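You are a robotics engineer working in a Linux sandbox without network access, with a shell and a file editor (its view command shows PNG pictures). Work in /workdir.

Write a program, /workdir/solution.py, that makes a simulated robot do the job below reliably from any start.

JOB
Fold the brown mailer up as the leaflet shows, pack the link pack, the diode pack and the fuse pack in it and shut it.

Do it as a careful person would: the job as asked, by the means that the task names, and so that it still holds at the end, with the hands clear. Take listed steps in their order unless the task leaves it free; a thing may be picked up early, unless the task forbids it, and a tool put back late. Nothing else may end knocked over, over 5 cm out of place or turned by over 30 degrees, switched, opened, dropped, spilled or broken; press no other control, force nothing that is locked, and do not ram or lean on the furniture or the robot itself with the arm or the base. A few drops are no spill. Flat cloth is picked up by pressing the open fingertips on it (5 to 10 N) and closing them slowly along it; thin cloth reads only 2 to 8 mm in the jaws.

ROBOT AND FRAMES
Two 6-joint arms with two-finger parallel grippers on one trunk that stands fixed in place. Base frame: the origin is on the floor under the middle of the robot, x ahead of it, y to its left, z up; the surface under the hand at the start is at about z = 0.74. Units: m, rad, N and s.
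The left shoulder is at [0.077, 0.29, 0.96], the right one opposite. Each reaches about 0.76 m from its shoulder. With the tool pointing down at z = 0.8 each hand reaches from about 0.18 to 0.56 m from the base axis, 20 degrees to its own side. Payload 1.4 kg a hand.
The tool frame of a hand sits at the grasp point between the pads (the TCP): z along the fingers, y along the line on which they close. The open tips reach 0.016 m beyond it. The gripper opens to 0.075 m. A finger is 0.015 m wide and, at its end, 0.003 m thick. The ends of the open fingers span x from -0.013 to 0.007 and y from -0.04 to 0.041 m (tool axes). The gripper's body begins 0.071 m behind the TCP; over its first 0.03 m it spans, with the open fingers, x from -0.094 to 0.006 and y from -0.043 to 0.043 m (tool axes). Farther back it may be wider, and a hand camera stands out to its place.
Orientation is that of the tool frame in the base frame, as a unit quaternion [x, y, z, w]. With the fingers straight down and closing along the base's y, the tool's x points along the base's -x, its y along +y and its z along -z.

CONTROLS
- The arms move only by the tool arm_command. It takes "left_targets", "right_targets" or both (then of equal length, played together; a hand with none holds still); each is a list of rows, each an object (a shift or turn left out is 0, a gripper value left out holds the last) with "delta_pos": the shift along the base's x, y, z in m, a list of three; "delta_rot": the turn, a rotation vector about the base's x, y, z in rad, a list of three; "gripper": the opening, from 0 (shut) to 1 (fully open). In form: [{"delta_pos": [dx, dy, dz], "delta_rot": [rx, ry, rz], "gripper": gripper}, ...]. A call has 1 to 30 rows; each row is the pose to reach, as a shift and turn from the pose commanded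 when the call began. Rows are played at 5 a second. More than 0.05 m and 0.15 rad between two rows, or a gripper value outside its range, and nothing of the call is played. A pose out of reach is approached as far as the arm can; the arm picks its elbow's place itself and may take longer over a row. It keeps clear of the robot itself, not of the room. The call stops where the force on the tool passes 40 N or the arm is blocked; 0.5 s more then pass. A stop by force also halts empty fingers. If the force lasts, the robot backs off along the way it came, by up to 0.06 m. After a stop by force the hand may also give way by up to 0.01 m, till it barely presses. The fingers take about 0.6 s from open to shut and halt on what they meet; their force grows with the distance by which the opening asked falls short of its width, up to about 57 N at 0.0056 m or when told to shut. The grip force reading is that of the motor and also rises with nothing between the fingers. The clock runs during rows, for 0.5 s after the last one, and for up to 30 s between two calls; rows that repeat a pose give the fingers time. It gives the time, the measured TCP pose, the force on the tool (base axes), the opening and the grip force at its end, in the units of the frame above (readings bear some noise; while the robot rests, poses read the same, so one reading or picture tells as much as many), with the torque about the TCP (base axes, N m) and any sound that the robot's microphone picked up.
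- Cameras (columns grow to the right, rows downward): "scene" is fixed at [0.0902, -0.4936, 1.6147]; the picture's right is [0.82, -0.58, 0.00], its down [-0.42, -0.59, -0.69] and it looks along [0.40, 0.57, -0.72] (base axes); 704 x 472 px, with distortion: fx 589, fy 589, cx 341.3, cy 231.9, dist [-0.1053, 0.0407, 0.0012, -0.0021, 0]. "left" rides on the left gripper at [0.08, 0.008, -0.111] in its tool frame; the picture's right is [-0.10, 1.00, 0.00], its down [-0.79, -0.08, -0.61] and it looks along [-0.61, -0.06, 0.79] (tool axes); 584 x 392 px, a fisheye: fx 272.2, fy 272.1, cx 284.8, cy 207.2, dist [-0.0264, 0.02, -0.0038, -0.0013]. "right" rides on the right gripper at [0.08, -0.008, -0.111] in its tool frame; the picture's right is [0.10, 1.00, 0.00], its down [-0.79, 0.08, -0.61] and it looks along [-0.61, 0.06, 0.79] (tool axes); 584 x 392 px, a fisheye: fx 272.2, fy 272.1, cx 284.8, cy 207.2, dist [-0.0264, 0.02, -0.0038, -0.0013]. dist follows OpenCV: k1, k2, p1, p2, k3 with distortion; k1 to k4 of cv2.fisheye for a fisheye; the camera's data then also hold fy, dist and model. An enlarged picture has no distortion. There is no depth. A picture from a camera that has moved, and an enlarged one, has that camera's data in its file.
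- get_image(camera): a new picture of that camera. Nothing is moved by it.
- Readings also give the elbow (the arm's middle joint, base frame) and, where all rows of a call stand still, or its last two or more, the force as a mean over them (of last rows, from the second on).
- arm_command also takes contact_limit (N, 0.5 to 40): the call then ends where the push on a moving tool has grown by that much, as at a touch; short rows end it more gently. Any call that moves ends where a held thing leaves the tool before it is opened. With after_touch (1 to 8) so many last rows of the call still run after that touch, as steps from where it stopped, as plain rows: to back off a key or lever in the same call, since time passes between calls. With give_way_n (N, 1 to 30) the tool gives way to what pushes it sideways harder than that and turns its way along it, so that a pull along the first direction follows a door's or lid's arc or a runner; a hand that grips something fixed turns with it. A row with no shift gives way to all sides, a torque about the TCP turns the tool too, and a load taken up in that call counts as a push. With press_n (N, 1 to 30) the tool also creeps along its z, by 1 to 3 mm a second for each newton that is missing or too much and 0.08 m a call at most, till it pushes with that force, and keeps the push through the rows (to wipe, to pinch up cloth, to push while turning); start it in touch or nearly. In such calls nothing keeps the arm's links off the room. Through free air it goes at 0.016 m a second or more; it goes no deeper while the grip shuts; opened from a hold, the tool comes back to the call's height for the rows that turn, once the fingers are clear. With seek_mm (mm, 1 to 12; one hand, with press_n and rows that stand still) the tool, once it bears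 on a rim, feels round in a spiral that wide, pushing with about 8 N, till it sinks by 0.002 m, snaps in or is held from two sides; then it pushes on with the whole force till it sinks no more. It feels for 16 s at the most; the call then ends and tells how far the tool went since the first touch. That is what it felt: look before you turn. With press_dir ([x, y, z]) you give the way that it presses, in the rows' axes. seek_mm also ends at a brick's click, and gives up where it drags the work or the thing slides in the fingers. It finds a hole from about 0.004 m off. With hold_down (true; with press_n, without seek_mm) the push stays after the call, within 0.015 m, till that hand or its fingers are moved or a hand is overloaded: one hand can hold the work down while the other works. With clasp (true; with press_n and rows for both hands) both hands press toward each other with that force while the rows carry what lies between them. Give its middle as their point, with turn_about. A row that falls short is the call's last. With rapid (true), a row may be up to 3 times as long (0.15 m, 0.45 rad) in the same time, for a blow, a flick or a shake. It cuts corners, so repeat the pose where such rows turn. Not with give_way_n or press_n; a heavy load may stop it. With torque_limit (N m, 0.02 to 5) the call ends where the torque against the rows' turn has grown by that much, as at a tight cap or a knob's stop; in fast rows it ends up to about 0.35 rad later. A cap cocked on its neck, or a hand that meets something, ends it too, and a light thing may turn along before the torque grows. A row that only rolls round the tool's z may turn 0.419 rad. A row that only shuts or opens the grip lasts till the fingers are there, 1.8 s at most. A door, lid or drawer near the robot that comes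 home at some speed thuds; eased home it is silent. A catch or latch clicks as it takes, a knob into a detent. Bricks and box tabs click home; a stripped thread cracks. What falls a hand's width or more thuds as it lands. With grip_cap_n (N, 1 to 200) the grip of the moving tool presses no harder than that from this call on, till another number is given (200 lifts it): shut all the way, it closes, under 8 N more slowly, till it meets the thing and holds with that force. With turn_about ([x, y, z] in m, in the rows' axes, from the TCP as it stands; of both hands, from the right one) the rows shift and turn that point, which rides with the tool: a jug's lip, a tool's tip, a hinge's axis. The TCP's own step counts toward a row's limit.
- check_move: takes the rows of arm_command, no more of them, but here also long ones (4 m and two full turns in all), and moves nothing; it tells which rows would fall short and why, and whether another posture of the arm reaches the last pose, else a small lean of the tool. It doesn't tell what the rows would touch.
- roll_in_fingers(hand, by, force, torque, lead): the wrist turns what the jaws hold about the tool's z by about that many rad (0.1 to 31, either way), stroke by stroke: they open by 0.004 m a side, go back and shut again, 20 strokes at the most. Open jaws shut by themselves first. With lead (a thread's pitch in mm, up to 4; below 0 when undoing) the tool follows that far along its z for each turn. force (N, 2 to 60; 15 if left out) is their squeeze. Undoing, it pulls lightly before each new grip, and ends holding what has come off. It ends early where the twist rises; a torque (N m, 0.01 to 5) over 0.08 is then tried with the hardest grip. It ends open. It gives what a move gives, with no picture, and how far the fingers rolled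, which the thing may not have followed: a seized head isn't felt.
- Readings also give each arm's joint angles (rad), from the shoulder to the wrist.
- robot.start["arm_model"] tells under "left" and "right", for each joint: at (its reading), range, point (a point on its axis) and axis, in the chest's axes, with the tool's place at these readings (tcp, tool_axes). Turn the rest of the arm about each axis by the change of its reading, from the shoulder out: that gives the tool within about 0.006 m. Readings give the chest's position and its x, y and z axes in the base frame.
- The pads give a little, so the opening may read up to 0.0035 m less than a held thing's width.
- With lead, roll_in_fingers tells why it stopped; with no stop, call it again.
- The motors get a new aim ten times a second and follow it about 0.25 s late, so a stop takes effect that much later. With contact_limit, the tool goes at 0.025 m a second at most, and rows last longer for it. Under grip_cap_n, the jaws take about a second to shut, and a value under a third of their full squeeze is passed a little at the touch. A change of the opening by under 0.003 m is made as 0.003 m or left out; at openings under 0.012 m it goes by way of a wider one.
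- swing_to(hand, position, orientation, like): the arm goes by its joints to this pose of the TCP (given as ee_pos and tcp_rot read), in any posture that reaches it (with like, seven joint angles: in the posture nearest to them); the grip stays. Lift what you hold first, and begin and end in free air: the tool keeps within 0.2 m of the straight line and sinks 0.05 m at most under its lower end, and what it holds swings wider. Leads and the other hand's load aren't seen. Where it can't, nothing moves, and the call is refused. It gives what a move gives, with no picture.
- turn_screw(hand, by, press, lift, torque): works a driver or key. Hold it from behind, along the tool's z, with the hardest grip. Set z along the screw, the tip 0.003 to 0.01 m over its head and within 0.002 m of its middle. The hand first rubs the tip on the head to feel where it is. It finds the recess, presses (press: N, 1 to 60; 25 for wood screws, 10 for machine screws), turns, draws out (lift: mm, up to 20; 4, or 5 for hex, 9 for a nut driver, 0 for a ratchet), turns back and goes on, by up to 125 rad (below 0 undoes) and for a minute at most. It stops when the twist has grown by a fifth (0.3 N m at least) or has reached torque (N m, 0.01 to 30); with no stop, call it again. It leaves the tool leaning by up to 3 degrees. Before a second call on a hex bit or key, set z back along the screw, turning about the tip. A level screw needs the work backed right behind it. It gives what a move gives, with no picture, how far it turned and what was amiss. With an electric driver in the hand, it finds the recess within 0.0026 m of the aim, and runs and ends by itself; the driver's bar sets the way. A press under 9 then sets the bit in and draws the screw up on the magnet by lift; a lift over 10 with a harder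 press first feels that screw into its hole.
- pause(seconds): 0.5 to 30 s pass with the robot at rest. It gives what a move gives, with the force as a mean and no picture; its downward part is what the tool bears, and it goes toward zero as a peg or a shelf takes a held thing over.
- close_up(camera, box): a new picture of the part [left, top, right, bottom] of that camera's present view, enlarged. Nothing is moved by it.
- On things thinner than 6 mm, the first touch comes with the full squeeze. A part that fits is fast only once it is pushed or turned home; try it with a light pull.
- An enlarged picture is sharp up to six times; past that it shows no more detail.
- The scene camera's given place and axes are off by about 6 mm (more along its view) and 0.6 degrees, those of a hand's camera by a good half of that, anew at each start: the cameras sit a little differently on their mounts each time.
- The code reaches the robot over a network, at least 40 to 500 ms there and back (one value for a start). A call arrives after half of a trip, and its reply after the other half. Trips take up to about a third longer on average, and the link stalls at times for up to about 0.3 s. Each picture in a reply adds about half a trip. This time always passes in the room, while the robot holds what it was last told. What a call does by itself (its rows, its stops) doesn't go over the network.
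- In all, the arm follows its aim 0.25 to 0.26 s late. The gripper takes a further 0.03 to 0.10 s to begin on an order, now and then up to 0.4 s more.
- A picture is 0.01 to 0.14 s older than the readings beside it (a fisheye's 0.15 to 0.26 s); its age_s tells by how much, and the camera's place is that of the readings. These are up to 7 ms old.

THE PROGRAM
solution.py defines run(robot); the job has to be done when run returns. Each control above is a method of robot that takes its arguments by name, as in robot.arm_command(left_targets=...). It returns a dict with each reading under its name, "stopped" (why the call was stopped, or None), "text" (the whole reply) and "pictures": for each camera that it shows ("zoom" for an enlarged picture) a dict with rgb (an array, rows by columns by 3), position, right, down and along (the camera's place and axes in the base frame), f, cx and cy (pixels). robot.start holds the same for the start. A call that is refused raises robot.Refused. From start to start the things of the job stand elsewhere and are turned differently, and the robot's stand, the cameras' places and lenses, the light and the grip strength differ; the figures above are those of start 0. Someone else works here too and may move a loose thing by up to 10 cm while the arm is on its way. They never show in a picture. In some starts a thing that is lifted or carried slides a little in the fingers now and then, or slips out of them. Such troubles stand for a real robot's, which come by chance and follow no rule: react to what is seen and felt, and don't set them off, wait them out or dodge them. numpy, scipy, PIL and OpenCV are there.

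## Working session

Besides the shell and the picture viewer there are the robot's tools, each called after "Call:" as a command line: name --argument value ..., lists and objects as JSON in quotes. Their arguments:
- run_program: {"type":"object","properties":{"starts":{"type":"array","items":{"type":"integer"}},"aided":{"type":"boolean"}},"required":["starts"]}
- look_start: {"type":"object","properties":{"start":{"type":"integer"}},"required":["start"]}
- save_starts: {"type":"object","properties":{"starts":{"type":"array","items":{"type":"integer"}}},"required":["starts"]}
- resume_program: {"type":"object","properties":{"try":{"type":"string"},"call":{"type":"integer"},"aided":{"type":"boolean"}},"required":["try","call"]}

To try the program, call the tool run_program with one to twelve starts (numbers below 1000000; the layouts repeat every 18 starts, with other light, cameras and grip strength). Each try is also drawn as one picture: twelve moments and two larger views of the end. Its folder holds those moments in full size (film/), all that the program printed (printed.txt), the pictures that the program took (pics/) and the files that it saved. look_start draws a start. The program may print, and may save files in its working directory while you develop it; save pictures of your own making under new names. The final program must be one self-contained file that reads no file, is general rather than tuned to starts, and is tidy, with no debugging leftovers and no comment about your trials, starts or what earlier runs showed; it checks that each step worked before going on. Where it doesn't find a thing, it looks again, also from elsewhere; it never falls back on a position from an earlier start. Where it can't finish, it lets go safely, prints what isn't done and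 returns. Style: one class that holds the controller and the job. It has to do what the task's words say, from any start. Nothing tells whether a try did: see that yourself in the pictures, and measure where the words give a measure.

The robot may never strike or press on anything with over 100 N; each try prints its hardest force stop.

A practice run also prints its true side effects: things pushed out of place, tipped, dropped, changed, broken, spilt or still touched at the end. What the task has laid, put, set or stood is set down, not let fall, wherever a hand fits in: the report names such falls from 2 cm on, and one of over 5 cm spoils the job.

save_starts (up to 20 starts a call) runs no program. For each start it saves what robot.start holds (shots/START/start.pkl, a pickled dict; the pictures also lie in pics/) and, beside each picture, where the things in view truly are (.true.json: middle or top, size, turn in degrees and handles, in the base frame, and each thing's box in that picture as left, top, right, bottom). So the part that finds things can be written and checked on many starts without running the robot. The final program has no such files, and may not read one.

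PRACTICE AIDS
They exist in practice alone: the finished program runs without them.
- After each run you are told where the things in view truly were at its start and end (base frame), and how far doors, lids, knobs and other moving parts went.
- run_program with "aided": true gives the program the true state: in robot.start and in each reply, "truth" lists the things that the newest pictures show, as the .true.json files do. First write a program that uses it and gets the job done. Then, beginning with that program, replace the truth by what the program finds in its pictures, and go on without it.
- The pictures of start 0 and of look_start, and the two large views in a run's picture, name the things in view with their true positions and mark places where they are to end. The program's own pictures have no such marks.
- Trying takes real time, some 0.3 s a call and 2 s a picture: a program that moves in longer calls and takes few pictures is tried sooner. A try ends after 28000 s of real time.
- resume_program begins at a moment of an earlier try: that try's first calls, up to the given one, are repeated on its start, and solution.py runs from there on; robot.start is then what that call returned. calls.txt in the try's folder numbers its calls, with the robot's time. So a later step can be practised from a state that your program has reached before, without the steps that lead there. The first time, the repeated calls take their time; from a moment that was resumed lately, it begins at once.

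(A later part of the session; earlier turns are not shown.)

```bash
cd /workdir && cat src/c_poses.py && cat src/e_seeing.py
```

```text
# Fingertip place, yaw and leans of the hands for the first pictures, about the work site.
SURVEY = [(-.085, .16, .16, 5, 30, -5), (-.005, .175, .09, 60, 40, 10), (.035, .175, .07, 90, -15, 10),
          (-.035, .075, .1, 20, -25, -30), (.045, .165, .09, -100, -10, -40), (.035, .135, .08, -100, 35, -25),
          (-.045, .15, .13, -20, 15, -10)]
LOOKOUTS = [upright([-.05, .21, .14], -20, 25, -10), upright([-.07, .19, .17], -40, 20, -20),
            upright([-.01, .25, .15], 0, 15, -20)]
OVER_TRAY = upright([-.035, .03, .13], -80, 3, -10)
SEARCH = [upright([0, .24, .15], 10, 5, 0), OVER_TRAY, upright([.13, .22, .13], 0, 30, 0),
          upright([-.08, .2, .13], -30, -15, -10)]
FRONT_HOLD = upright([-.0565, .062, .044], -90, 0, -36)
SLACK = np.zeros(6)
GRIPPED = .0007

# Where the fingers come down to the table: at the side flaps' ends, and to fork up the right wing.
FLAP_ROOM = rectangle(-.04, .04, -.268, .268)
FORK_ROOM = rectangle(.14, .26, -.245, 0)
ELBOW_ROOM = rectangle(-.08, .16, 0, .37)
BEHIND_LID = rectangle(.2, .45, -.17, .17)
TRAY_X = .4
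SLOTS = {'link pack': -.051, 'diode pack': .001, 'fuse pack': .054}


def creeping(T):
    """The last few millimetres down to a pose, in rows short enough for a gentle touch."""
    return [shifted(T, z=z) for z in (.012, .007, .003, 0)]


def front_push(angle, first_lean=20.):
    """Key that pushes the front wall, which stands at this angle: first by its edge, then on its face."""
    F, lean = panel('front', front=angle), np.interp(angle, [17, 50, 65, 110], [first_lean, 20, 20, 0])
    gap = np.interp(angle, [17, 45], [JAWS, .045])
    at, bite = finger_tip(-1, gap), np.interp(angle, [17, 30], [.012, .016])
    if angle < 90 - lean:
        T = backed(upright(apply(F, [-.1215, .062, 0]), -90, lean, -32, at), -bite)
    else:
        T = upright(apply(F, [-.1065, .055, 0]), -90, lean, -32, at)
    return T, gap, F[:3, 2] * (1.4 + .021 * angle) + X * np.interp(angle, [45, 60], [3.5 - .1 * lean, 0])


def front_grip(tilt=0.):
    """Grip on the upright front wall, lifted so that the blank slopes by this angle."""
    return pose([-.0565, 0, .345 * np.sin(tilt * DEG)], turn(Y, .7 * tilt)) @ upright([0, .06, .046], -90, 0, -30)


def wing_grip(back, wing, x, y, heading):
    return face_grip(panel('wing', back=back, wing=wing), x, y, -heading)


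def wing_fork():
    """The open fingers round the edge of a wing that the lifted blank holds off the table."""
    T = face_grip(panel('wing', back=8, lid=-13, wing=32), .178, .112, -80)
    x, y, _ = apply(T, TIP)
    return shifted(T, .176 - x, .114 - y, .006 - apply(T, finger_points(.06))[:, 2].min())


def back_ear_push(angle):
    """Pose that touches the back ear at this angle, and the ear's axes."""
    F = panel('back ear', back=87, back_ear=angle)
    turned = (np.interp(angle, [0, 45, 100, 140], values)
              for values in ((20, 32, 42, 45), (2, 21, 32, 39), (-43, -42, -40, -38)))
    return against(upright(apply(F, [.0705, .138, 0]), *turned), F, 'left back ear'), F[:3, :3]


def front_ear_grip(angle, effort=1.):
    F = panel('front ear', front=86, front_ear=angle)
    return face_grip(F, -.096, .131, 14), 0, effort * F[:3, 2] * (.4 + .007 * angle)


def side_flap(outer, heading):
    """Frame of the inner wall, for the outer wall's angle and the inner wall's own heading; x and lean of the hand."""
    F = panel('inner', outer=outer, top=.2 * (heading - outer - 20), inner=.8 * (heading - outer) + 4)
    return F, np.interp(heading, [30, 150], [.004, .021]), np.interp(heading, [30, 80, 180], [12, 30, 44])


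def flap_edge_push(outer, heading, lean_in, depth):
    F, x, lean = side_flap(outer, heading)
    return astride(apply(F, [x, .2375, 0]), lean, -lean_in, [-.004, -.003 - .154 * depth, .016 - depth])


def flap_face_push(outer, heading, out, lean_in, gap, force):
    F, x, lean = side_flap(outer, heading)
    T = astride(apply(F, [x, .175 + out, 0]), lean, -lean_in, finger_tip(-1, gap))
    return against(T, F, 'left inner', gap, (-1,)), gap, force * F[:3, 2] - .5 * Y


def corner_push(outer):
    """Pose with the fingertips under the outer wall's upper edge, and the wall's axes."""
    F = panel('outer', outer=outer)
    lean_x, lean_in = np.interp(outer, [15, 80], [12, 36]), np.interp(outer, [15, 60, 95], [39, 38, 25])
    T = against(astride(apply(F, [.008, .158, 0]), lean_x, -lean_in), F, 'left outer')
    return shifted(T, z=max(0, .005 - apply(T, TIP)[2])), F[:3, :3]


def flap_pinch(heading, out, lean_in):
    """Key with one finger on the upright outer wall and the other on the inner wall, which it rolls in."""
    top = np.interp(heading, [180, 232, 255, 270], [12, 14, 44, 60])
    F = panel('inner', outer=90, top=top, inner=heading - 90 - top)
    point = apply(F, [.021, .175 + out, 0])
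    gap = (.1047 - point[1]) / np.cos(lean_in * DEG)
    force = F[:3, 2] * np.clip((heading - 110) / 40, 0, 2.5) - 3.5 * min(1, (heading - 170) / 50) * Y
    return astride(point, 44, -lean_in, finger_tip(-1, gap)), gap, force


def sprung_side(hand):
    """Angles to which a rolled side wall springs back if it has not locked."""
    return {f'{hand} outer': 50, f'{hand} top': 40, f'{hand} inner': 72}


def after_mishap(goal):
    """The most that a step with this goal, which broke off, can be taken to have done to its creases."""
    for hand in HANDS:
        if f'{hand} top' in goal:
            return sprung_side(hand)
    return {crease: 25 if crease.endswith(('ear', 'wing', 'tuck')) else angle + 15 for crease, angle in goal.items()}


def palm_press(height, gap, force):
    """Key astride the side wall, whose top the gripper's body presses down."""
    T = astride([.021, .1, height], 44, 0)
    return T, gap, np.r_[-force * Z, np.cross(T[:3, :3] @ [.005, 0, -.087], -force * Z)]


def tuck_push(angle):
    F = panel('tuck', back=88, tuck=angle)
    turned = (np.interp(angle, [0, 45, 90, 130], values)
              for values in ((60, 50, 40, 30), (-8, 5, 20, 32), (-52, -45, -35, -28)))
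    return against(upright(apply(F, [.2745, .035, 0]), *turned), F, 'tuck'), F[:3, :3]


def wing_push(angle, lid_give):
    give, *turned = (np.interp(angle, [0, 45, 90, 125, 160], values) for values in
                     ((0, 1, .7, 0, 0), (70, 45, 40, 35, 32), (-7, 10, 22, 40, 54), (-38, -48, -50, -48, -46)))
    F = panel('wing', back=88, lid=lid_give * give, wing=angle)
    return against(upright(apply(F, [.174, .136, 0]), *turned), F, 'left wing'), F[:3, :3]


def tuck_pinch(lid, tuck, out, force, gap=None):
    """Key with the front fingertip on the tuck flap and, unless the gap is given, the back one on the lid."""
    point, F = apply(panel('tuck', back=88, lid=lid, tuck=tuck), [.2305 + out, .02, 0]), panel('lid', back=88, lid=lid)
    lean_x, lean_in = (np.interp(lid, [0, 13, 24, 36, 46, 56, 68], values)
                       for values in ((-5, -5, -3, 5, 15, 24, 32), (40, 36, 30, 24, 20, 18, 18)))
    closing = upright(point, -90, lean_x, -lean_in)[:3, 1]
    side = np.sign(closing[0])
    gap = gap or np.clip((F[:3, 3] - point) @ F[:3, 2] / (side * closing @ F[:3, 2]), .014, JAWS)
    return upright(point, -90, lean_x, -lean_in, finger_tip(-side, gap)), gap, -force * Z


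def lid_press(lid, lean_x, force, back, gap):
    """Key with the back fingertip on the lid, this far behind its front edge."""
    point = apply(panel('lid', back=88, lid=lid), [.2305 - back, .02, 0])
    side = np.sign(upright(point, -90, lean_x, -18)[0, 1])
    return upright(point, -90, lean_x, -18, finger_tip(side, gap + CARD)), gap, -force * Z


    # ------------------------------------------------------------------ seeing

    def view(self, hand):
        """A new picture of a hand's camera, with what is needed to place it."""
        picture = self.robot.get_image(camera=hand)['pictures'][hand]
        joints = inverse(hand, read_camera(picture) @ invert(self.mount[hand]))[0]
        return dict(prepare(picture, self.greys[hand]), hand=hand, mount=self.mount[hand],
                    joints=self.true_joints(hand, joints) - self.offsets(hand))

    def mailer(self):
        return on_table(*self.state[PLACE])

    def bend(self, crease):
        return self.state[BENDS][CREASES.index(crease)]

    def assume(self, angles):
        self.state[BENDS][[CREASES.index(crease) for crease in angles]] = list(angles.values())

    def survey(self):
        """Finds the flat blank, calibrates both arms on it from several sides, and maps the table."""
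        spread = np.r_[.03, .03, 6, np.full(len(CREASES), .5), ARM_SPREAD, ARM_SPREAD]
        for _ in range(3):
            views = []
            for x, y, z, *turned in SURVEY:
                self.travel({hand: (upright([x, y, z], *turned), 0) for hand in HANDS}, hold=2)
                views += [self.view(hand) for hand in HANDS]
            start = np.zeros(UNKNOWNS)
            start[PLACE] = find_blank(views, start)
            state, _, agree, in_sight = fit(views, start, spread, REACHES)
            if (agree.sum(1) >= .6 * in_sight.sum(1)).all():
                break
        else:
            raise RuntimeError('the flat blank was not found')
        self.state, self.frame = state, on_table(*state[PLACE])
        for hand in HANDS:
            self.aim[hand] = self.aim[hand] + self.offsets(hand)
        self.packs = {name: find_pack(views, state, name) for name in PACKS}
        obstacles = find_obstacles(views, state, [pack for pack in self.packs.values() if pack])
        self.obstacles = obstacles.astype(np.float32)
        self.walls = grown(cv2.erode(self.obstacles * (GRID[..., 0] > .25), np.ones((11, 11))), .06)

    def rest(self, *hands, at=LOOKOUTS[0]):
        """Brings hands to where they are out of the way and see the mailer."""
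        self.frame = self.site
        self.travel({hand: (at, 0, SLACK) for hand in hands}, hold=2)
        for hand in hands:
            aimed, here = (forward(hand, joints)[0] for joints in (self.aim[hand], self.true_joints(hand)))
            if steps_between(shifted(aimed, z=.003), here, .007, .08) > 1:
                # In free air, such an error means that an earlier command fell short.
                self.command[hand] = moved_alike(self.command[hand], shifted(aimed, z=.003), here)
                self.travel({hand: at}, hold=2)
        self.frame = self.mailer()

    def look(self, *hands, expected=()):
        """Finds the mailer with these hands' cameras, from one lookout after another."""
        views = []
        for lookout in LOOKOUTS:
            self.rest(*hands, at=lookout)
            views += [self.view(hand) for hand in hands]
            if self.locate(views[-2 * len(hands):], dict(expected)):
                break
        else:
            raise RuntimeError('the mailer was not recognised')
        if self.holder and self.held != 'wing':
            self.straighten()

    def locate(self, views, expected):
        """Finds the mailer and its creases' angles anew, if it can; expected gives those that a step has changed."""
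        state, self.agreement = refit(views, self.state, expected)
        if self.agreement >= .6:
            self.state, self.frame = state, on_table(*state[PLACE])
        return self.agreement >= .6
```

```bash
cd /workdir && for s in 49 53 61; do echo "######## $s"; python3 dev/lg.py 080_start$s 17 20 | cut -c1-200 | sed -e 's/\[[a-z]*([-0-9,]*)[-0-9,]*\] *//g' | head -48; done
```

```text
######## 49
== 17 fold the tuck flap call 350 t 731
351 hold_lid_high L(56,170,164)e(-0,4,-9)g44f[-7,-1,-2] box(2,-4)-0
352 hold_lid_high L(56,79,125)e(-1,7,-8)g44f[4,2,1]
353 grip L(58,79,125)e(1,7,-8)g2.3f[1,1,1] box(3,-5)-0
354 take_hold L(64,80,122)e(3,8,-11)g2.3f[-5,-1,13]
355 fold_tuck R(94,125,229)e(1,-0,-0)g0.0f[-13,0,-1] 
356 fold_tuck R(90,34,222)e(-3,-1,3)g0.0f[-11,1,-1] box(3,-5)1
357 sweep R(50,37,219)e(6,2,3)g0.0f[10,-2,1] L(61,79,121)e(0,7,-12)g2.3f[-7,1,13] box(-1,-2)-3 tuck=14 lw=4
358 sweep R(46,38,218)e(13,5,8)g0.0f[12,1,3] L(61,79,121)e(0,7,-12)g2.3f[-8,2,12] tuck=20
359 sweep R(27,35,205)e(8,4,13)g0.0f[8,0,4] L(61,79,121)e(-0,7,-12)g2.3f[-6,1,13] tuck=50
360 sweep R(19,33,187)e(2,2,13)g0.0f[5,1,6] L(63,80,122)e(2,8,-11)g2.3f[-5,2,12] box(-1,-2)-3 tilt1 tuck=78
361 sweep R(22,33,168)e(-0,0,11)g0.0f[3,-1,5] L(65,80,121)e(4,8,-12)g2.3f[-2,1,12] box(-1,-2)-3 tilt3 lid=2 tuck=110
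362 sweep R(33,34,146)e(4,-1,1)g0.0f[-1,0,6] L(65,79,121)e(4,7,-12)g2.3f[-3,-1,12] box(2,-4)-1 tilt3 tuck=144 lw=2
363 sweep R(23,36,151)e(2,1,-1)g0.0f[4,-3,0] L(65,79,121)e(4,7,-12)g2.3f[-3,-1,12] box(2,-4)-1 tilt2 tuck=129
364 ease_off R(23,149,207)e(2,-1,1)g0.0f[7,0,-1] box(2,-5)-0 lid=-1 tuck=84
LOC v70 [0.395 0.053 1.867] 0.2s 0.98 off(1,2)-0.4 back=90/85 lid=-1/4 tuck=84/78! lfe=90/86 lbe=90/79! lt=82/79 li=97/94 lw=0/7! rt=86/90
367 steady L(63,85,124)e(2,13,-9)g2.3f[5,5,9] box(1,2)-0
== 18 fold the right wing call 367 t 774
368 fold_wing R(86,177,146)e(0,1,-2)g0.0f[-10,-2,0]
369 fold_wing R(84,132,118)e(-2,-4,-0)g0.0f[0,0,2]
370 sweep R(17,114,121)e(-5,0,1)g0.0f[6,2,-2] box(1,1)-1 rw=66
371 sweep R(21,70,117)e(-4,-2,-3)g0.0f[1,1,3] rw=121
372 sweep R(43,59,122)e(3,1,0)g0.0f[1,1,3] box(3,-0)1 rw=155
373 ease_off R(-5,162,142)e(3,-1,1)g0.0f[5,0,-1] rw=88
LOC v71 [0.399 0.052 2.843] 0.0s 0.96 off(-1,-0)-0.4 tuck=84/78! lfe=90/86 lbe=90/79! lt=82/77 li=97/94 rt=86/90
376 steady L(61,84,123)e(0,12,-10)g2.3f[5,5,10] box(-1,-0)-0
377 grip_front R(-60,64,101)e(-2,2,-3)g33f[-4,3,0]
378 grip_front R(-61,61,44)e(-3,-1,0)g33f[1,1,4]
379 grip R(-59,60,44)e(-1,-2,0)g2.6f[-1,1,6]
380 take_hold R(-59,60,43)e(-1,-2,-1)g2.6f[1,-1,13] L(60,83,126)e(-1,-1,3)g2.3f[6,2,2]
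381 release L(59,140,200)e(-1,2,-5)g35f[-5,-3,-3]
LOC v72 [0.396 0.055 2.397] 0.1s 0.93 off(2,-3)0.1 lt=82/77 rbe=90/79! rt=86/91
384 steady R(-56,64,44)e(2,2,0)g2.6f[6,-1,4] box(2,-3)0 tilt1
LOC v73 [0.395 0.054 2.228] 0.2s 0.92 off(3,-3)0.2 BAD lt=82/77 rbe=90/79! rt=86/91 rw=88/78!
387 steady R(-55,64,44)e(3,2,-0)g2.6f[6,-2,4] box(3,-3)0 tilt1
== 19 fold the left wing call 387 t 816
388 fold_wing L(85,179,143)e(-1,3,-5)g0.0f[-10,-3,-1] box(2,-3)0 tilt1
389 fold_wing L(83,136,111)e(-3,0,-8)g0.0f[0,1,1] box(2,-3)0 tilt2
390 sweep L(12,117,110)e(-4,3,-6)g0.0f[6,3,-2] box(2,-3)0 tilt4 lw=59
391 sweep L(23,71,118)e(-4,1,-6)g0.0f[0,3,3] box(2,-3)0 tilt1 front=88 lw=120
392 sweep L(46,62,119)e(4,7,-7)g0.0f[-1,2,4] box(4,-5)-2 lid=-4 lw=138
393 ease_off L(-14,167,132)e(1,4,-3)g0.0f[0,-2,-3] lw=78
LOC v74 [0.398 0.05  0.813] 3.5s 0.90 off(1,0)-0.3 lt=82/77 lw=78/88! rbe=90/79! rt=86/91 ri=93/90 rw=88/79!
397 steady R(-58,61,44)e(-0,-1,-0)g2.6f[4,-5,4] box(1,0)-0 tilt1 lid=-1
398 release R(-54,61,128)e(4,-0,4)g34f[-1,0,-4] box(0,0)-0
LOC v75 [0.399 0.047 1.298] 0.1s 0.94 off(-1,3)-0.8 lfe=90/86 lt=82/76! lw=78/86! rfe=90/86 rbe=90/80! rt=86/91 ri=93/90 rw=88/79!
LOC v76 [0.4   0.047 1.308] 0.2s 0.95 off(-2,2)-0.8 lfe=90/86 lt=82/74! lw=78/78 rfe=90/83! rbe=90/80! rt=86/91 ri=93/90 rw=88/79!
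== 20 shut the lid call 402 t 854
######## 53
== 17 fold the tuck flap call 358 t 748
359 hold_lid_high L(55,168,167)e(-3,2,-6)g45f[-6,-1,-2] box(2,-4)1
360 hold_lid_high L(55,80,124)e(-2,8,-9)g45f[1,2,3]
361 grip L(58,79,124)e(1,7,-9)g2.2f[0,2,3] box(2,-5)1 lw=1
362 take_hold L(62,79,122)e(1,7,-11)g2.2f[-4,-2,12] lid=-3
363 fold_tuck R(92,127,225)e(-2,2,-4)g0.0f[-11,0,-1]
364 fold_tuck R(92,37,217)e(-1,2,-2)g0.0f[-9,2,-1] box(2,-6)1
365 sweep R(50,39,218)e(6,4,2)g0.0f[10,-1,2] L(61,80,121)e(-1,8,-12)g2.3f[-5,0,13] box(-3,-3)-2 lid=-1 tuck=13 lw=3
366 sweep R(45,39,217)e(11,7,7)g0.0f[10,2,3] L(60,80,121)e(-1,8,-12)g2.3f[-7,0,12] tuck=18
367 sweep R(39,34,209)e(18,5,15)g0.0f[9,1,6] L(60,79,121)e(-1,7,-12)g2.4f[-5,2,12] tuck=30
368 sweep R(28,31,195)e(17,2,20)g0.0f[7,0,7] L(60,79,121)e(-1,7,-12)g2.3f[-5,-1,12] tuck=59
369 sweep R(24,32,173)e(13,-1,21)g0.0f[2,1,8] L(60,78,122)e(-1,6,-11)g2.3f[-3,1,11] tuck=101
370 sweep R(27,37,130)e(7,2,-3)g0.0f[-2,0,4] L(63,79,122)e(2,7,-11)g2.2f[-2,0,11] box(-0,-4)-0 tilt1 tuck=151
371 sweep R(17,43,139)e(0,9,-14)g0.0f[-1,1,-4] L(63,79,122)e(2,7,-11)g2.2f[-1,-1,12] box(1,-5)-0 tilt1 tuck=136 lw=1
372 ease_off R(21,150,205)e(1,-0,-1)g0.0f[7,-1,0] box(1,-5)1 tuck=89
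LOC v76 [0.395 0.048 1.721] 0.2s 0.99 off(1,1)0.7 back=90/85 lid=-2/3 tuck=89/78! lfe=90/83! lbe=90/80! lt=89/80! lw=0/6! rw=-1/2
375 steady L(62,85,123)e(1,13,-10)g2.2f[5,6,8] box(1,1)1
== 18 fold the right wing call 375 t 792
376 fold_wing R(84,176,147)e(-2,-0,-2)g0.0f[-10,-2,-1] box(1,0)1
377 fold_wing R(86,136,118)e(0,0,-1)g0.0f[1,0,2] 
378 sweep R(19,115,119)e(-3,2,-1)g0.0f[6,2,-2] box(1,-1)1 rw=65
379 sweep R(22,70,116)e(-3,-0,-6)g0.0f[0,2,4] rw=124
380 sweep R(43,56,123)e(2,0,-1)g0.0f[-1,2,3] rw=162
381 ease_off R(-8,163,142)e(0,0,1)g0.0f[6,-1,-3] rw=92
LOC v77 [0.396 0.048 2.053] 0.1s 0.94 off(-1,-1)0.4 lid=-2/1 tuck=89/78! lfe=90/82! lbe=90/79! lt=89/78! li=90/94 rw=92/88
384 steady L(61,83,122)e(-0,11,-11)g2.2f[5,4,8] box(-1,-1)0
385 grip_front R(-59,65,99)e(-2,3,-5)g34f[-5,2,0]
386 grip_front R(-59,63,39)e(-1,1,-5)g34f[2,1,2]
387 grip R(-59,63,39)e(-1,1,-5)g2.4f[0,3,6]
388 take_hold R(-58,63,38)e(-1,1,-6)g2.4f[2,0,12] L(60,82,123)e(-0,-1,1)g2.2f[0,-1,4]
389 release L(57,134,202)e(-4,-3,-1)g35f[-3,-2,-2]
LOC v78 [0.394 0.051 1.779] 0.1s 0.92 off(1,-4)0.6 BAD lid=-1/2 lt=89/78! rfe=90/81! rbe=90/79! rw=92/87
392 steady R(-56,66,39)e(2,4,-5)g2.4f[3,1,10] box(1,-4)1
LOC v79 [0.395 0.051 1.781] 0.2s 0.92 off(1,-4)0.6 BAD back=90/87 lid=-1/3 lt=89/78! rfe=90/81! rbe=90/79! rw=92/86!
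395 steady R(-56,66,39)e(2,4,-5)g2.4f[3,3,9]
== 19 fold the left wing call 395 t 836
396 fold_wing L(84,179,145)e(-2,3,-3)g0.0f[-9,-4,0]
397 fold_wing L(82,137,118)e(-4,1,-0)g0.0f[1,1,1]
398 sweep L(8,116,113)e(-8,2,-2)g0.0f[6,4,-2] box(1,-3)1 tilt2 lw=65
399 sweep L(21,74,113)e(-7,1,-9)g0.0f[0,2,3] box(1,-3)1 lw=117
400 sweep L(46,64,122)e(2,6,-5)g0.0f[0,2,3] box(3,-5)-0 lid=-4 lw=137
401 ease_off L(-19,165,132)e(-5,1,-3)g0.0f[1,-1,-3] box(3,-4)-0 lw=78
LOC v80 [0.398 0.05  0.484] 3.2s 0.89 off(0,-3)0.9 lt=89/83 lw=78/85! rfe=90/79! rbe=90/74! rw=92/84!
404 steady R(-58,66,38)e(-0,4,-6)g2.4f[4,2,10] box(0,-3)1 lid=-1
405 release R(-56,67,118)e(2,2,-1)g35f[0,-1,-4] box(0,-4)1
LOC v81 [0.398 0.045 0.79 ] 0.1s 0.93 off(0,0)0.6 lfe=90/78! lt=89/82! li=91/95 lw=78/83 rfe=90/80! rbe=90/76! rw=92/84!
LOC v82 [0.399 0.047 0.771] 0.2s 0.93 off(-1,-1)0.6 lfe=90/77! lt=89/80! li=91/95 lw=78/63! rfe=90/80! rbe=90/77! rw=92/84!
== 20 shut the lid call 409 t 872
######## 61
== 17 fold the tuck flap call 355 t 698
356 hold_lid_high L(55,168,169)e(-2,2,-4)g44f[-7,-1,0] box(2,-3)-0
357 hold_lid_high L(54,74,130)e(-3,2,-3)g44f[6,3,0]
358 grip L(55,73,129)e(-2,1,-4)g2.0f[6,3,0] lid=1
359 take_hold L(60,74,126)e(-1,2,-7)g2.0f[-4,0,12] box(1,-3)-0 lid=-2
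360 fold_tuck R(94,124,227)e(0,-1,-2)g0.0f[-13,1,-2]
361 fold_tuck R(93,34,222)e(-1,-1,3)g0.0f[-11,3,0]
362 sweep R(51,37,217)e(7,2,1)g0.0f[10,-1,1] L(59,73,127)e(-2,1,-6)g2.3f[-9,0,13] box(-1,-2)-1 tuck=15
363 sweep R(46,37,216)e(13,3,5)g0.0f[12,-1,2] L(59,74,126)e(-2,2,-7)g2.3f[-9,0,12] tuck=21
364 sweep R(30,36,209)e(12,4,14)g0.0f[8,0,5] L(60,74,127)e(-2,2,-6)g2.3f[-3,2,12] tuck=43
365 sweep R(20,33,186)e(6,2,12)g0.0f[6,-1,5] L(60,73,127)e(-1,1,-6)g2.3f[-3,2,13] tuck=77
366 sweep R(22,34,168)e(4,1,13)g0.0f[3,-2,5] L(62,74,126)e(1,2,-7)g2.3f[-1,2,12] box(-1,-2)-1 tilt3 lid=1 tuck=106
367 sweep R(37,34,157)e(12,0,16)g0.0f[-4,3,9] L(75,75,123)e(14,3,-10)g2.0f[2,-1,9] box(4,-2)-0 tilt18 lid=20 tuck=112
368 sweep R(35,34,158)e(20,-1,18)g0.0f[5,-3,4] L(74,74,124)e(13,2,-9)g2.0f[1,1,11] box(3,-3)-0 tilt18
369 ease_off R(22,150,207)e(1,0,1)g0.0f[6,-2,0] box(1,-3)-0 tilt11 lid=12 tuck=67
LOC v70 [0.404 0.091 3.906] 3.4s 0.64 off(-7,-0)-2.8 BAD back=90/80! tuck=67/69 lfe=90/76! lbe=90/77! lt=85/98! li=94/86! rt=87/84
372 steady L(58,74,127)e(-3,2,-6)g2.3f[4,3,8] box(-6,-1)-2 tilt4 lid=4
== 18 fold the right wing call 372 t 742
373 fold_wing R(87,176,149)e(1,0,-0)g0.0f[-10,0,0] box(-6,-2)-1 tilt4
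374 fold_wing R(85,134,120)e(-1,-2,1)g0.0f[-1,0,3] box(-5,-2)-1 tilt4
375 sweep R(19,115,120)e(-3,2,-1)g0.0f[6,1,-2] box(-6,-2)-1 tilt2 lid=1 rw=65
376 sweep R(21,71,117)e(-4,1,-3)g0.0f[-1,3,3] box(-5,-2)-1 tilt5 lid=4 rw=129
377 sweep R(45,54,127)e(3,-2,5)g0.0f[0,0,3] box(-4,-2)-1 tilt6 rw=171
378 ease_off R(-5,164,141)e(4,1,1)g0.0f[6,-1,-2] box(-5,-2)0 tilt6 rw=97
LOC v71 [0.403 0.091 3.886] 3.9s 0.87 off(-4,-2)0.3 BAD back=90/85 lfe=90/76! lbe=90/77! lt=85/98! li=94/86! rt=87/84 rw=97/88!
381 steady L(61,74,127)e(-0,2,-6)g2.0f[3,1,7] box(-4,-2)0 tilt6
382 grip_front R(-57,65,102)e(-0,3,-2)g34f[-5,3,1]
383 grip_front R(-58,63,43)e(-1,1,-1)g34f[0,0,3]
384 grip R(-61,63,40)e(-4,1,-4)g2.3f[1,0,2] box(-3,-3)0 tilt3 front=87
385 take_hold R(-63,63,33)e(-6,1,-11)g2.0f[1,0,5] L(57,74,129)e(-2,-1,2)g2.0f[5,4,1] box(-4,-3)0 front=90
386 release L(56,130,205)e(-1,1,-5)g35f[-6,-2,-2] lid=6
LOC v72 [0.399 0.088 3.742] 0.1s 0.95 off(-0,-1)0.4 lt=85/99! lw=-0/3 rbe=90/70! rt=87/83 ri=92/88 rw=97/88!
389 steady R(-62,64,33)e(-5,2,-11)g2.0f[5,-2,0] box(-4,-5)-1
LOC v73 [0.394 0.083 3.312] 0.2s 0.93 off(1,-0)-0.2 lt=85/100! lw=-0/4 rbe=90/70! rt=87/82 ri=92/88 rw=97/87!
392 steady R(-63,66,34)e(-6,4,-10)g2.0f[5,-4,0] box(-5,-6)-0
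== 19 fold the left wing call 392 t 785
393 fold_wing L(84,180,145)e(-2,4,-4)g0.0f[-8,-3,0]
394 fold_wing L(81,136,112)e(-5,-0,-6)g0.0f[9,2,-2]
395 sweep L(13,116,116)e(-3,3,-0)g0.0f[6,4,-1] box(-7,-7)-0 lw=47
396 sweep L(17,71,113)e(-8,1,-7)g0.0f[0,3,2] lw=120
397 sweep L(46,63,121)e(1,6,-4)g0.0f[-1,3,4] box(-2,-12)-2 lw=136
398 ease_off L(-15,168,134)e(-1,4,-1)g0.0f[0,-1,-4] lw=77
LOC v74 [0.392 0.072 1.347] 0.1s 0.92 off(1,-1)-0.2 lt=85/100! lw=77/88! rbe=90/70! rt=87/81 ri=92/88 rw=97/87!
401 steady R(-64,69,33)e(-7,7,-11)g2.0f[4,-5,1] box(-6,-9)-0
402 release R(-61,68,117)e(3,-1,4)g35f[-1,0,-3]
LOC v75 [0.385 0.062 1.163] 0.1s 0.94 off(1,1)-0.0 lfe=90/77! lo=90/93 lt=85/100! lw=77/86! rbe=90/70! rt=87/81 ri=92/88 rw=97/87!
LOC v76 [0.385 0.062 1.239] 0.2s 0.94 off(1,1)-0.1 lfe=90/76! lt=85/100! lw=77/78 rbe=90/70! rt=87/81 ri=92/88 rw=97/88!
== 20 shut the lid call 406 t 815
```

```bash
cd /workdir && for s in 49 53 61 41 56; do echo "######## $s"; python3 dev/lg.py 080_start$s 20 20 | cut -c1-200 | sed -e 's/\[[a-z]*([-0-9,]*)[-0-9,]*\] *//g' | head -14; done; for s in 46 53; do echo "######## 077 $s"; python3 dev/lg.py 077_start$s 20 20 | cut -c1-200 | sed -e 's/\[[a-z]*([-0-9,]*)[-0-9,]*\] *//g' | head -14; done
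```

```text
######## 49
== 20 shut the lid call 402 t 854
403 shut L(58,21,204)e(3,2,-3)g59f[-8,3,-2] box(-2,2)-1
404 stage L(36,20,160)e(-3,0,1)g45f[5,-1,1] lid=2 tuck=112
405 stage L(33,19,153)e(3,-0,6)g34f[7,0,4] lid=5 tuck=125
406 stage L(12,17,135)e(13,-3,14)g38f[6,-2,4] box(-2,2)0 lid=17 tuck=131
407 stage L(-2,13,119)e(25,-11,29)g38f[4,-1,6] box(-15,-0)2 lid=22 tuck=146 lw=82
408 stage L(-19,18,89)e(18,-13,18)g41f[2,0,8] box(-32,4)6 lid=32 tuck=138 lt=84 lw=87
409 stage L(-28,24,94)e(38,-6,19)g60f[-4,1,8] box(-46,4)4 lid=10 tuck=91 lw=78
410 stage L(-3,26,90)e(69,-6,33)g60f[-2,4,21] box(-42,4)4 tilt18 lid=24 lw=82
412 unpin L(9,26,168)e(6,4,2)g59f[-1,0,-4] box(-54,8)-3 tilt19 front=90 lid=15 tuck=69 lw=78
LOC v77 [0.4   0.047 1.308] 7.0s 0.03 ERR True off(-51,76)70.2 BAD lid=16/-2! tuck=40/88! lfe=90/86 lbe=90/78! lt=84/74! lw=78/90!
LOC v77 [0.4   0.047 1.308] 14.1s 0.02 ERR True off(-113,91)48.2 BAD lid=14/-2! tuck=16/88! lfe=90/86 lbe=90/78! lt=84/74! lw=78/90!
LOC v79 [0.4   0.047 1.308] 13.3s 0.10 ERR True off(-11,88)80.2 BAD lid=15/-2! tuck=23/88! lfe=90/86 lbe=90/78! lt=84/74! lw=78/90!
RECOVER the mailer was not recognised
######## 53
== 20 shut the lid call 409 t 872
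410 shut L(50,21,201)e(-5,2,-7)g60f[-8,3,-2] box(-1,-1)1
411 stage L(31,22,155)e(-7,3,-4)g46f[7,-2,2] lid=3 tuck=113
412 stage L(33,22,151)e(-0,5,-1)g32f[8,-1,4] lid=5 tuck=127
413 stage L(10,20,136)e(7,4,9)g37f[6,-1,5] box(-3,-1)1 lid=18
414 stage L(-14,13,111)e(8,-4,15)g37f[5,-2,3] box(-35,-8)5 tuck=146
415 stage L(-12,16,95)e(17,-8,22)g41f[1,1,11] box(-47,-7)9 lid=20 lt=93 li=87 lw=76
416 stage L(-32,17,96)e(31,-8,21)g59f[-4,3,12] box(-54,-7)7 lid=8 tuck=93
417 stage L(-1,25,88)e(68,-1,30)g60f[1,3,23] box(-51,-6)6 tilt21 lid=21 tuck=98
419 unpin L(1,27,173)e(-1,3,-3)g59f[1,1,-3] box(-56,-6)4 tilt9 lid=5 tuck=67
LOC v83 [0.399 0.047 0.771] 6.4s 0.31 ERR True off(48,69)85.6 BAD lid=10/-1! tuck=83/88 lfe=90/77! lbe=90/80! lt=92/80! li=87/95! lw=75/90!
LOC v83 [0.399 0.047 0.771] 13.7s 0.31 ERR True off(48,69)85.6 BAD lid=10/-1! tuck=83/88 lfe=90/77! lbe=90/80! lt=92/80! li=87/95! lw=75/90!
LOC v85 [0.399 0.047 0.771] 13.8s 0.20 ERR True off(48,69)85.6 BAD lid=10/-1! tuck=83/88 lfe=90/77! lbe=90/80! lt=92/80! li=87/95! lw=75/90!
RECOVER the mailer was not recognised
######## 61
== 20 shut the lid call 406 t 815
407 shut L(57,24,201)e(1,4,-7)g59f[-7,1,-2] box(1,1)-0
408 stage L(29,22,162)e(-10,3,3)g48f[5,-1,4] lid=12 tuck=100
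409 stage L(22,21,151)e(-14,3,5)g34f[5,0,5] box(2,1)-0 lid=16 tuck=115
410 stage L(9,19,143)e(-4,1,22)g38f[2,1,11] lid=22 lt=95 li=86
411 stage L(11,12,143)e(21,-7,56)g39f[-5,4,21] box(11,-7)2
412 stage L(16,2,150)e(53,-25,79)g42f[1,3,15] box(24,-16)4
413 stage L(-72,42,65)e(-5,7,-10)g60f[-4,2,0] box(28,-14)2 rw=94
414 stage L(-84,50,38)e(-12,14,-20)g60f[-6,2,1]
416 unpin L(-81,52,126)e(2,2,0)g60f[-1,0,-3] tuck=69
LOC v77 [0.412 0.048 3.428] 0.5s 0.93 off(1,1)-0.3 tuck=69/88! lfe=90/76! lt=94/100! lw=76/88! rbe=90/70! rt=87/80! ri=93/89
420 shut L(44,26,198)e(-0,7,-7)g60f[-9,4,-3] box(1,1)-0 lid=8
421 stage L(29,26,158)e(-9,6,-2)g45f[0,1,6] lid=13 tuck=109 lt=93
422 stage L(27,19,152)e(-8,5,2)g34f[7,-2,4] box(8,-4)1 tuck=115
######## 41
== 20 shut the lid call 409 t 827
410 shut L(54,23,201)e(-2,3,-7)g60f[-6,2,-2] box(-0,-2)0
411 stage L(29,20,159)e(-10,1,-0)g45f[6,-1,2] lid=3 tuck=111
412 stage L(32,21,151)e(-3,2,3)g34f[6,0,3] box(-1,-2)0 lid=5 tuck=127
413 stage L(11,19,135)e(6,0,11)g37f[6,-1,4] back=91 lid=18 tuck=130
414 stage L(-16,17,107)e(5,-3,13)g38f[1,-1,6] lid=45 lw=88 rw=88
415 stage L(-26,18,74)e(0,-7,1)g41f[0,0,6] box(-0,-2)0 lid=73 tuck=123
416 stage L(-38,21,84)e(16,-3,0)g59f[-2,2,2] box(-0,-1)0 tuck=103
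417 stage L(-46,23,67)e(14,-2,2)g59f[-5,-1,13] box(-3,-0)1 lid=91 tuck=88
419 unpin L(-44,25,157)e(1,2,1)g59f[-1,0,-2]
LOC v75 [ 0.368  0.055 -3.288] 0.5s 0.96 off(-2,-1)0.3 lid=91/85! lfe=90/40! lbe=90/71! lt=90/98! li=89/79! rt=90/110! ri=90/77!
END shut the lid 422 865.3  box(-2,-1)0 front=89 lid=91 lfe=90 lbe=90 lo=90 lt=90 li=89 lw=89 ro=90 rt=90 ri=90 rw=89
######## 56
== 20 shut the lid call 398 t 838
399 shut L(56,21,202)e(0,2,-6)g60f[-8,2,-3] box(-0,0)0
400 stage L(31,21,159)e(-7,2,0)g48f[7,0,3] lid=5 tuck=108
401 stage L(29,21,153)e(-4,3,4)g34f[6,0,5] lid=8 tuck=122
402 stage L(14,19,133)e(9,1,10)g37f[4,0,5] box(-1,0)0 lid=18 tuck=132
403 stage L(-15,19,105)e(8,-2,11)g37f[2,-1,6] lid=48 tuck=128 lw=88
404 stage L(-29,18,75)e(1,-5,0)g39f[0,-1,6] box(-0,0)0 lid=74 tuck=119
405 stage L(-40,20,82)e(15,-3,-2)g59f[-2,1,2] box(-1,1)1 tuck=102
406 stage L(-47,23,66)e(14,-1,-1)g59f[-5,-1,12] box(-4,2)2 lid=91 tuck=88
408 unpin L(-46,24,151)e(0,2,-3)g59f[-1,1,-4]
LOC v77 [0.394 0.085 1.608] 0.5s 0.99 off(-1,-0)0.8 lfe=90/78! lbe=90/78! lt=89/76! li=91/102! rfe=90/80! rbe=90/82! rt=88/77! ri=92/85!
END shut the lid 411 875.1  box(-1,-0)1 lfe=90 lbe=90 lo=90 lt=89 li=91 lw=89 rfe=90 rbe=90 ro=90 rt=88 ri=92 rw=90
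######## 077 46
== 20 shut the lid call 382 t 792
383 shut L(56,22,203)e(0,3,-5)g60f[-8,2,-3] box(2,3)0
384 stage L(32,22,155)e(-7,3,-4)g45f[8,-1,2] lid=3 tuck=114
385 stage L(33,21,152)e(-0,4,0)g34f[7,0,4] lid=5 tuck=125
386 stage L(8,19,138)e(6,2,11)g37f[6,-1,4] box(1,3)0 lid=21
387 stage L(-20,17,104)e(0,-1,10)g38f[1,-1,5] lid=52 lw=88 rw=88
388 stage L(-28,18,74)e(-4,-4,-2)g41f[0,-1,7] box(5,5)-1 lid=76 tuck=113
389 stage L(-36,20,86)e(14,-2,-1)g60f[-3,1,3] box(3,4)0 lid=71 tuck=103
390 stage L(-44,22,67)e(11,-1,-2)g60f[-5,1,12] box(-1,5)1 lid=91 tuck=88
392 unpin L(-45,23,153)e(-1,1,-3)g60f[1,0,-2]
LOC v71 [ 0.379  0.043 -2.792] 0.5s 0.98 off(-0,-0)-0.1 lfe=90/79! rfe=90/80! rbe=90/83! rt=88/91
END shut the lid 395 828.1  box(-0,-0)-0 lfe=90 lo=90 lt=90 li=90 lw=89 rfe=90 rbe=90 ro=90 rt=88 ri=92 rw=89
######## 077 53
== 20 shut the lid call 474 t 1026
475 shut L(54,21,201)e(-2,2,-7)g59f[-7,3,-2] box(-1,-0)1
476 stage L(33,23,158)e(-6,3,-1)g47f[6,-1,2] lid=3 tuck=110
477 stage L(32,22,152)e(-0,5,3)g33f[7,0,4] lid=6 tuck=124
478 stage L(7,20,133)e(5,4,9)g37f[5,-2,5] back=91 lid=22 tuck=127 lt=88
479 stage L(-18,18,103)e(2,1,8)g37f[4,-3,3] lid=51
480 stage L(-27,18,75)e(-2,-2,-3)g40f[0,0,5] box(1,-0)1 lid=74 tuck=116 lw=89
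481 stage L(-36,20,87)e(15,-0,-1)g59f[-3,3,2] box(-0,-0)1 lid=69 tuck=104
482 stage L(-44,21,68)e(13,0,-2)g59f[-3,1,10] box(-3,1)2 lid=91 tuck=88
484 unpin L(-41,24,156)e(3,3,1)g59f[-1,0,-4]
LOC v88 [0.393 0.05  1.978] 0.5s 0.97 off(-2,-2)0.4 lfe=90/77! lt=88/74! li=91/101! rfe=90/76! rbe=90/76! rt=90/95 ri=89/93 rw=94/90
END shut the lid 487 1063.1  box(-2,-2)0 lfe=90 lo=90 lt=88 li=91 lw=89 rfe=90 rbe=90 ro=90 rt=90 ri=89 rw=94
```

```bash
cd /workdir && sed -n 1,261p src/a_geometry.py
```

```text
"""Folds the brown mailer, packs the link, diode and fuse packs in it and shuts it.

Lengths are in metres and angles in degrees, joint angles in radians. The mailer's frame lies on the table under the
middle of its floor, with x toward the lid and y to the left. Hand poses in it are written as for the left hand and
are mirrored for the right one, so y always points to the hand's own side.
"""
import re

import cv2
import numpy as np
from scipy.ndimage import map_coordinates
from scipy.spatial.transform import Rotation

DEG = np.pi / 180
X, Y, Z = np.eye(3)
TABLE = 0.74
LEFT, RIGHT = HANDS = ('left', 'right')
SIGN = {LEFT: 1, RIGHT: -1}
OTHER = {LEFT: RIGHT, RIGHT: LEFT}
MIRROR = np.diag([1., -1, 1, 1])
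SHOULDER = {hand: np.array([.06, .3 * k, .96]) for hand, k in SIGN.items()}

# The arms: joint ranges, servo stiffness, friction band, backlash and sag under load, from shoulder to wrist.
HOME = np.array([0, 0, np.pi / 2, np.pi / 2, np.pi / 2, 0])
LOWEST = np.array([-2.583, -1.5359, .0349, -1.5359, .0349, -2.0595])
HIGHEST = np.array([3.019, 2.0595, 3.0543, 1.5359, 3.1067, 2.0595])
SERVO = np.array([80., 80, 80, 10, 10, 10])
FRICTION = np.array([.006, .028, .015, .014, .015, .014])
BIAS = np.array([0, .004, .002, .001, 0, 0])
BACKLASH = np.array([.0033, .0012, 0, .002, .0014, .0008])
SAG = np.array([0, .0009, .001, .008, .005, 0])
DOWN = np.diag([-1., 1, -1])
TIP = np.array([.001, 0, .016])
WRIST = np.array([-.044, 0, -.1663])
CAMERA = np.array([.09, 0, -.12])
JAWS = .075


def turn(axis, degrees):
    """Rotation matrix about a unit axis."""
    cross = np.array([[0, -axis[2], axis[1]], [axis[2], 0, -axis[0]], [-axis[1], axis[0], 0]])
    return np.eye(3) + np.sin(degrees * DEG) * cross + (1 - np.cos(degrees * DEG)) * cross @ cross


def from_vector(vector):
    return Rotation.from_rotvec(vector).as_matrix()


def to_vector(matrix):
    return Rotation.from_matrix(matrix).as_rotvec()


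def unit(vectors):
    return vectors / (np.linalg.norm(vectors, axis=-1, keepdims=True) + 1e-12)


def pose(position, rotation=np.eye(3)):
    T = np.eye(4)
    T[:3, :3], T[:3, 3] = rotation, position
    return T


def on_table(x, y, yaw):
    return pose([x, y, TABLE], turn(Z, yaw))


def place_of(T):
    """x, y and yaw of a frame that lies on the table."""
    return np.array([T[0, 3], T[1, 3], np.arctan2(T[1, 0], T[0, 0]) / DEG])


def invert(T):
    return pose(-T[:3, :3].T @ T[:3, 3], T[:3, :3].T)


def apply(T, points):
    return np.asarray(points, float) @ T[:3, :3].T + T[:3, 3]


def blend(A, B, share):
    rotation = from_vector(share * to_vector(B[:3, :3] @ A[:3, :3].T)) @ A[:3, :3]
    return pose(A[:3, 3] + share * (B[:3, 3] - A[:3, 3]), rotation)


def steps_between(A, B, step, angle):
    """How many steps of the given length and angle (rad) lead from A to B."""
    return max(np.linalg.norm(B[:3, 3] - A[:3, 3]) / step, np.linalg.norm(to_vector(B[:3, :3] @ A[:3, :3].T)) / angle)


def moved_alike(T, A, B):
    """A pose, shifted and turned as much as it takes to get from A to B."""
    return pose(T[:3, 3] + B[:3, 3] - A[:3, 3], B[:3, :3] @ A[:3, :3].T @ T[:3, :3])


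def shifted(T, x=0., y=0., z=0.):
    return pose([x, y, z]) @ T


def backed(T, distance):
    return T @ pose([0, 0, -distance])


def sided(hand, T):
    return T if hand == LEFT else MIRROR @ T @ MIRROR


def forward(hand, joints):
    """Tool pose, points on the joints' axes and those axes, in the base frame."""
    k = SIGN[hand]
    points = np.array([[.06, 0, -.0409], [.08, 0, 0], [.08, 0, .264], [.325, 0, .324], [.3645, 0, .25],
                       [.325, 0, .2146], [.281, 0, .0837]]) + SHOULDER[hand] * [0, 1, 1]
    axes = np.array([-k * Z, Y, Y, Y, k * X, k * Z])
    rotation = DOWN
    for i in range(6):
        R = turn(axes[i], (joints[i] - HOME[i]) / DEG)
        points[i + 1:] = (points[i + 1:] - points[i]) @ R.T + points[i]
        axes[i + 1:] = axes[i + 1:] @ R.T
        rotation = R @ rotation
    return pose(points[6], rotation), points[:6], axes


def inverse(hand, T):
    """Joint angles for a tool pose, and the margin to their limits (below zero: out of reach)."""
    k = SIGN[hand]
    wrist = apply(T, WRIST) - SHOULDER[hand]
    azimuth = np.arctan2(wrist[1], wrist[0])
    R = turn(Z, -azimuth / DEG) @ T[:3, :3] @ DOWN
    pitch = np.arctan2(R[0, 2], R[2, 2])
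    out, up = np.hypot(wrist[0], wrist[1]) + .074 * np.sin(pitch) - .02, wrist[2] + .074 * np.cos(pitch)
    upper, lower = .264, np.hypot(.245, .06)
    stretch = (out ** 2 + up ** 2 - upper ** 2 - lower ** 2) / (2 * upper * lower)
    bend = np.arccos(np.clip(stretch, -1, 1))
    shoulder = np.arctan2(out, up) - np.arctan2(lower * np.sin(bend), upper + lower * np.cos(bend))
    elbow = bend + np.arctan2(.06, .245)
    joints = np.array([-k * azimuth, shoulder, elbow, pitch - shoulder - elbow + np.pi,
                       np.pi / 2 - k * np.arcsin(np.clip(R[1, 2], -1, 1)), k * np.arctan2(R[1, 0], R[1, 1])])
    return np.clip(joints, LOWEST, HIGHEST), min((joints - LOWEST).min(), (HIGHEST - joints).min(), 1 - stretch)


def nearest_joints(hand, T):
    """Joint angles for a tool pose; where the wrist is at a limit, the tool leans and the fingertips keep their place."""
    joints, margin = inverse(hand, T)
    for _ in range(5 if margin < .05 else 0):
        joints = np.clip(joints, LOWEST + .05, HIGHEST - .05)
        near, points, axes = forward(hand, joints)
        levers = np.cross(axes, apply(near, TIP) - points)[:3]
        joints[:3] += np.linalg.solve(levers @ levers.T + 1e-4 * np.eye(3), levers @ (T - near)[:3] @ np.r_[TIP, 1])
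    return joints


def sag(T, points, axes):
    """How far the arm's own weight bends each joint."""
    masses = [(1.2, (points[1] + points[2]) / 2, 2), (1., (points[2] + points[3]) / 2, 3), (.4, points[3], 3),
              (.4, points[4], 4), (.35, points[5], 5), (.5, apply(T, [-.044, 0, -.09]), 6)]
    torque = np.zeros(6)
    for mass, centre, carriers in masses:
        torque[:carriers] -= 9.81 * mass * np.cross(axes, centre - points)[:carriers, 2]
    return SAG * torque


def off_deck(T, gap):
    """A pose, moved ahead as far as it takes to keep the fingers' roots off the robot's deck."""
    roots = apply(T, [[x, side * (gap / 2 + .026), z] for x in (.007, -.094) for side in (1, -1) for z in (-.052, -.066)])
    return shifted(T, max(0, np.minimum(.1665 - roots[:, 0], .9 - roots[:, 2]).max()))


def finger_tip(side, gap):
    """The tip of one finger in the tool frame."""
    return TIP + side * gap / 2 * Y


def upright(point, yaw=0., lean_x=0., lean_y=0., at=TIP):
    """Tool pose with the tool point `at` on `point` and the fingers leaning toward x and y."""
    R = from_vector(np.array([lean_y, -lean_x, 0]) * DEG) @ turn(Z, yaw) @ DOWN
    return pose(point - R @ at, R)


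def astride(point, lean_x, lean_y, at=TIP):
    """Like upright, with the jaws closing square to x."""
    R = turn(X, lean_y) @ turn(Y, -lean_x) @ DOWN
    return pose(point - R @ at, R)


def face_grip(frame, x, y, heading):
    """Tool pose that holds a panel by its faces, with the tips at x, y of the flat blank."""
    along = turn(Z, heading) @ X
    R = np.c_[np.cross(-Z, along), -Z, along]
    return frame @ pose([x, y, CARD / 2] - R @ TIP, R)


def finger_points(gap, sides=(1, -1)):
    """Points on the fingers' faces in the tool frame."""
    z = np.linspace(.016, -.052, 35)
    levels = [-.052, -.035, -.01, .016]
    back, thick = np.interp(z, levels, [-.085, -.05, -.027, -.005]), np.interp(z, levels, [.026, .018, .007, .003])
    return np.vstack([np.c_[.007 + u * (back - .007), side * (gap / 2 + v * thick), z]
                      for side in sides for u in np.linspace(0, 1, 5) for v in (0, 1)])


def build_panels():
    """The blank's panels: parent, a point on the crease, the crease's direction and the outline."""
    def both(half):
        return half + [(x, -y) for x, y in half[::-1]]

    ear = [(59.5, 100), (119, 100), (117.5, 126), (103, 152.5), (64, 152.5), (59.5, 148)]
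    wing = [(123, 92), (223, 92), (204, 147), (168, 147), (145, 131), (130, 115), (124, 100)]
    tuck = [(288.5, 67.5), (285.8, 77.5), (278.5, 84.8), (268.5, 87.5), (230.5, 87.5)]
    panels = {'floor': (None, (0, 0), Z, both([(56.5, 103), (-56.5, 103)])),
              'front': ('floor', (-56.5, 0), Y, both([(-56.5, 100), (-121.5, 100)])),
              'back': ('floor', (56.5, 0), -Y, both([(121.8, 100), (56.5, 100)])),
              'lid': ('back', (121.8, 0), -Y, both([(230.5, 92), (121.8, 92)])),
              'tuck': ('lid', (230.5, 0), -Y, both(tuck))}
    for hand, k in SIGN.items():
        for name, parent, crease, outline in (
                ('front ear', 'front', 100, [(-x, y) for x, y in ear[::-1]]),
                ('back ear', 'back', 100, ear),
                ('outer', 'floor', 103.2, [(-57.5, 103.2), (57.5, 103.2), (57.5, 168.3), (-57.5, 168.3)]),
                ('top', f'{hand} outer', 168.3, [(-54, 168.3), (54, 168.3), (54, 175), (-54, 175)]),
                ('inner', f'{hand} top', 175, [(-54, 175), (54, 175), (51, 237.5), (-51, 237.5)]),
                ('wing', 'lid', 92, wing)):
            panels[f'{hand} {name}'] = (parent, (0, k * crease), k * X, [(x, k * y) for x, y in outline[::k]])
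    return {name: (parent, np.r_[np.array(point) / 1000, CARD / 2], axis, np.array(outline) / 1000)
            for name, (parent, point, axis, outline) in panels.items()}


CARD = .003
PANELS = build_panels()
CREASES = list(PANELS)[1:]


def panel_frames(angles):
    """Where each panel is, in the mailer's frame, with its creases bent by these angles."""
    frames = {None: np.eye(4)}
    for name, (parent, point, axis, _) in PANELS.items():
        R = turn(axis, angles.get(name, 0))
        frames[name] = frames[parent] @ pose(point - R @ point, R)
    return frames


def panel(name, **angles):
    """Frame of one panel of the left half; angles name its creases without the side."""
    def full(short):
        short = short.replace('_', ' ')
        return short if short in PANELS else f'left {short}'

    return panel_frames({full(crease): angle for crease, angle in angles.items()})[full(name)]


def within(outline, points):
    """Which points lie inside a convex, anticlockwise outline."""
    edges = np.roll(outline, -1, 0) - outline
    normals = np.c_[edges[:, 1], -edges[:, 0]]
    return (points[:, :2] @ normals.T <= (outline * normals).sum(1)).all(1)


def against(T, frame, name, gap=0., sides=(1, -1)):
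    """Moves a tool pose along a panel's normal until the fingers just touch its outer face."""
    points = apply(invert(frame) @ T, finger_points(gap, sides))
    return pose(-frame[:3, 2] * points[within(PANELS[name][3], points), 2].max()) @ T
```

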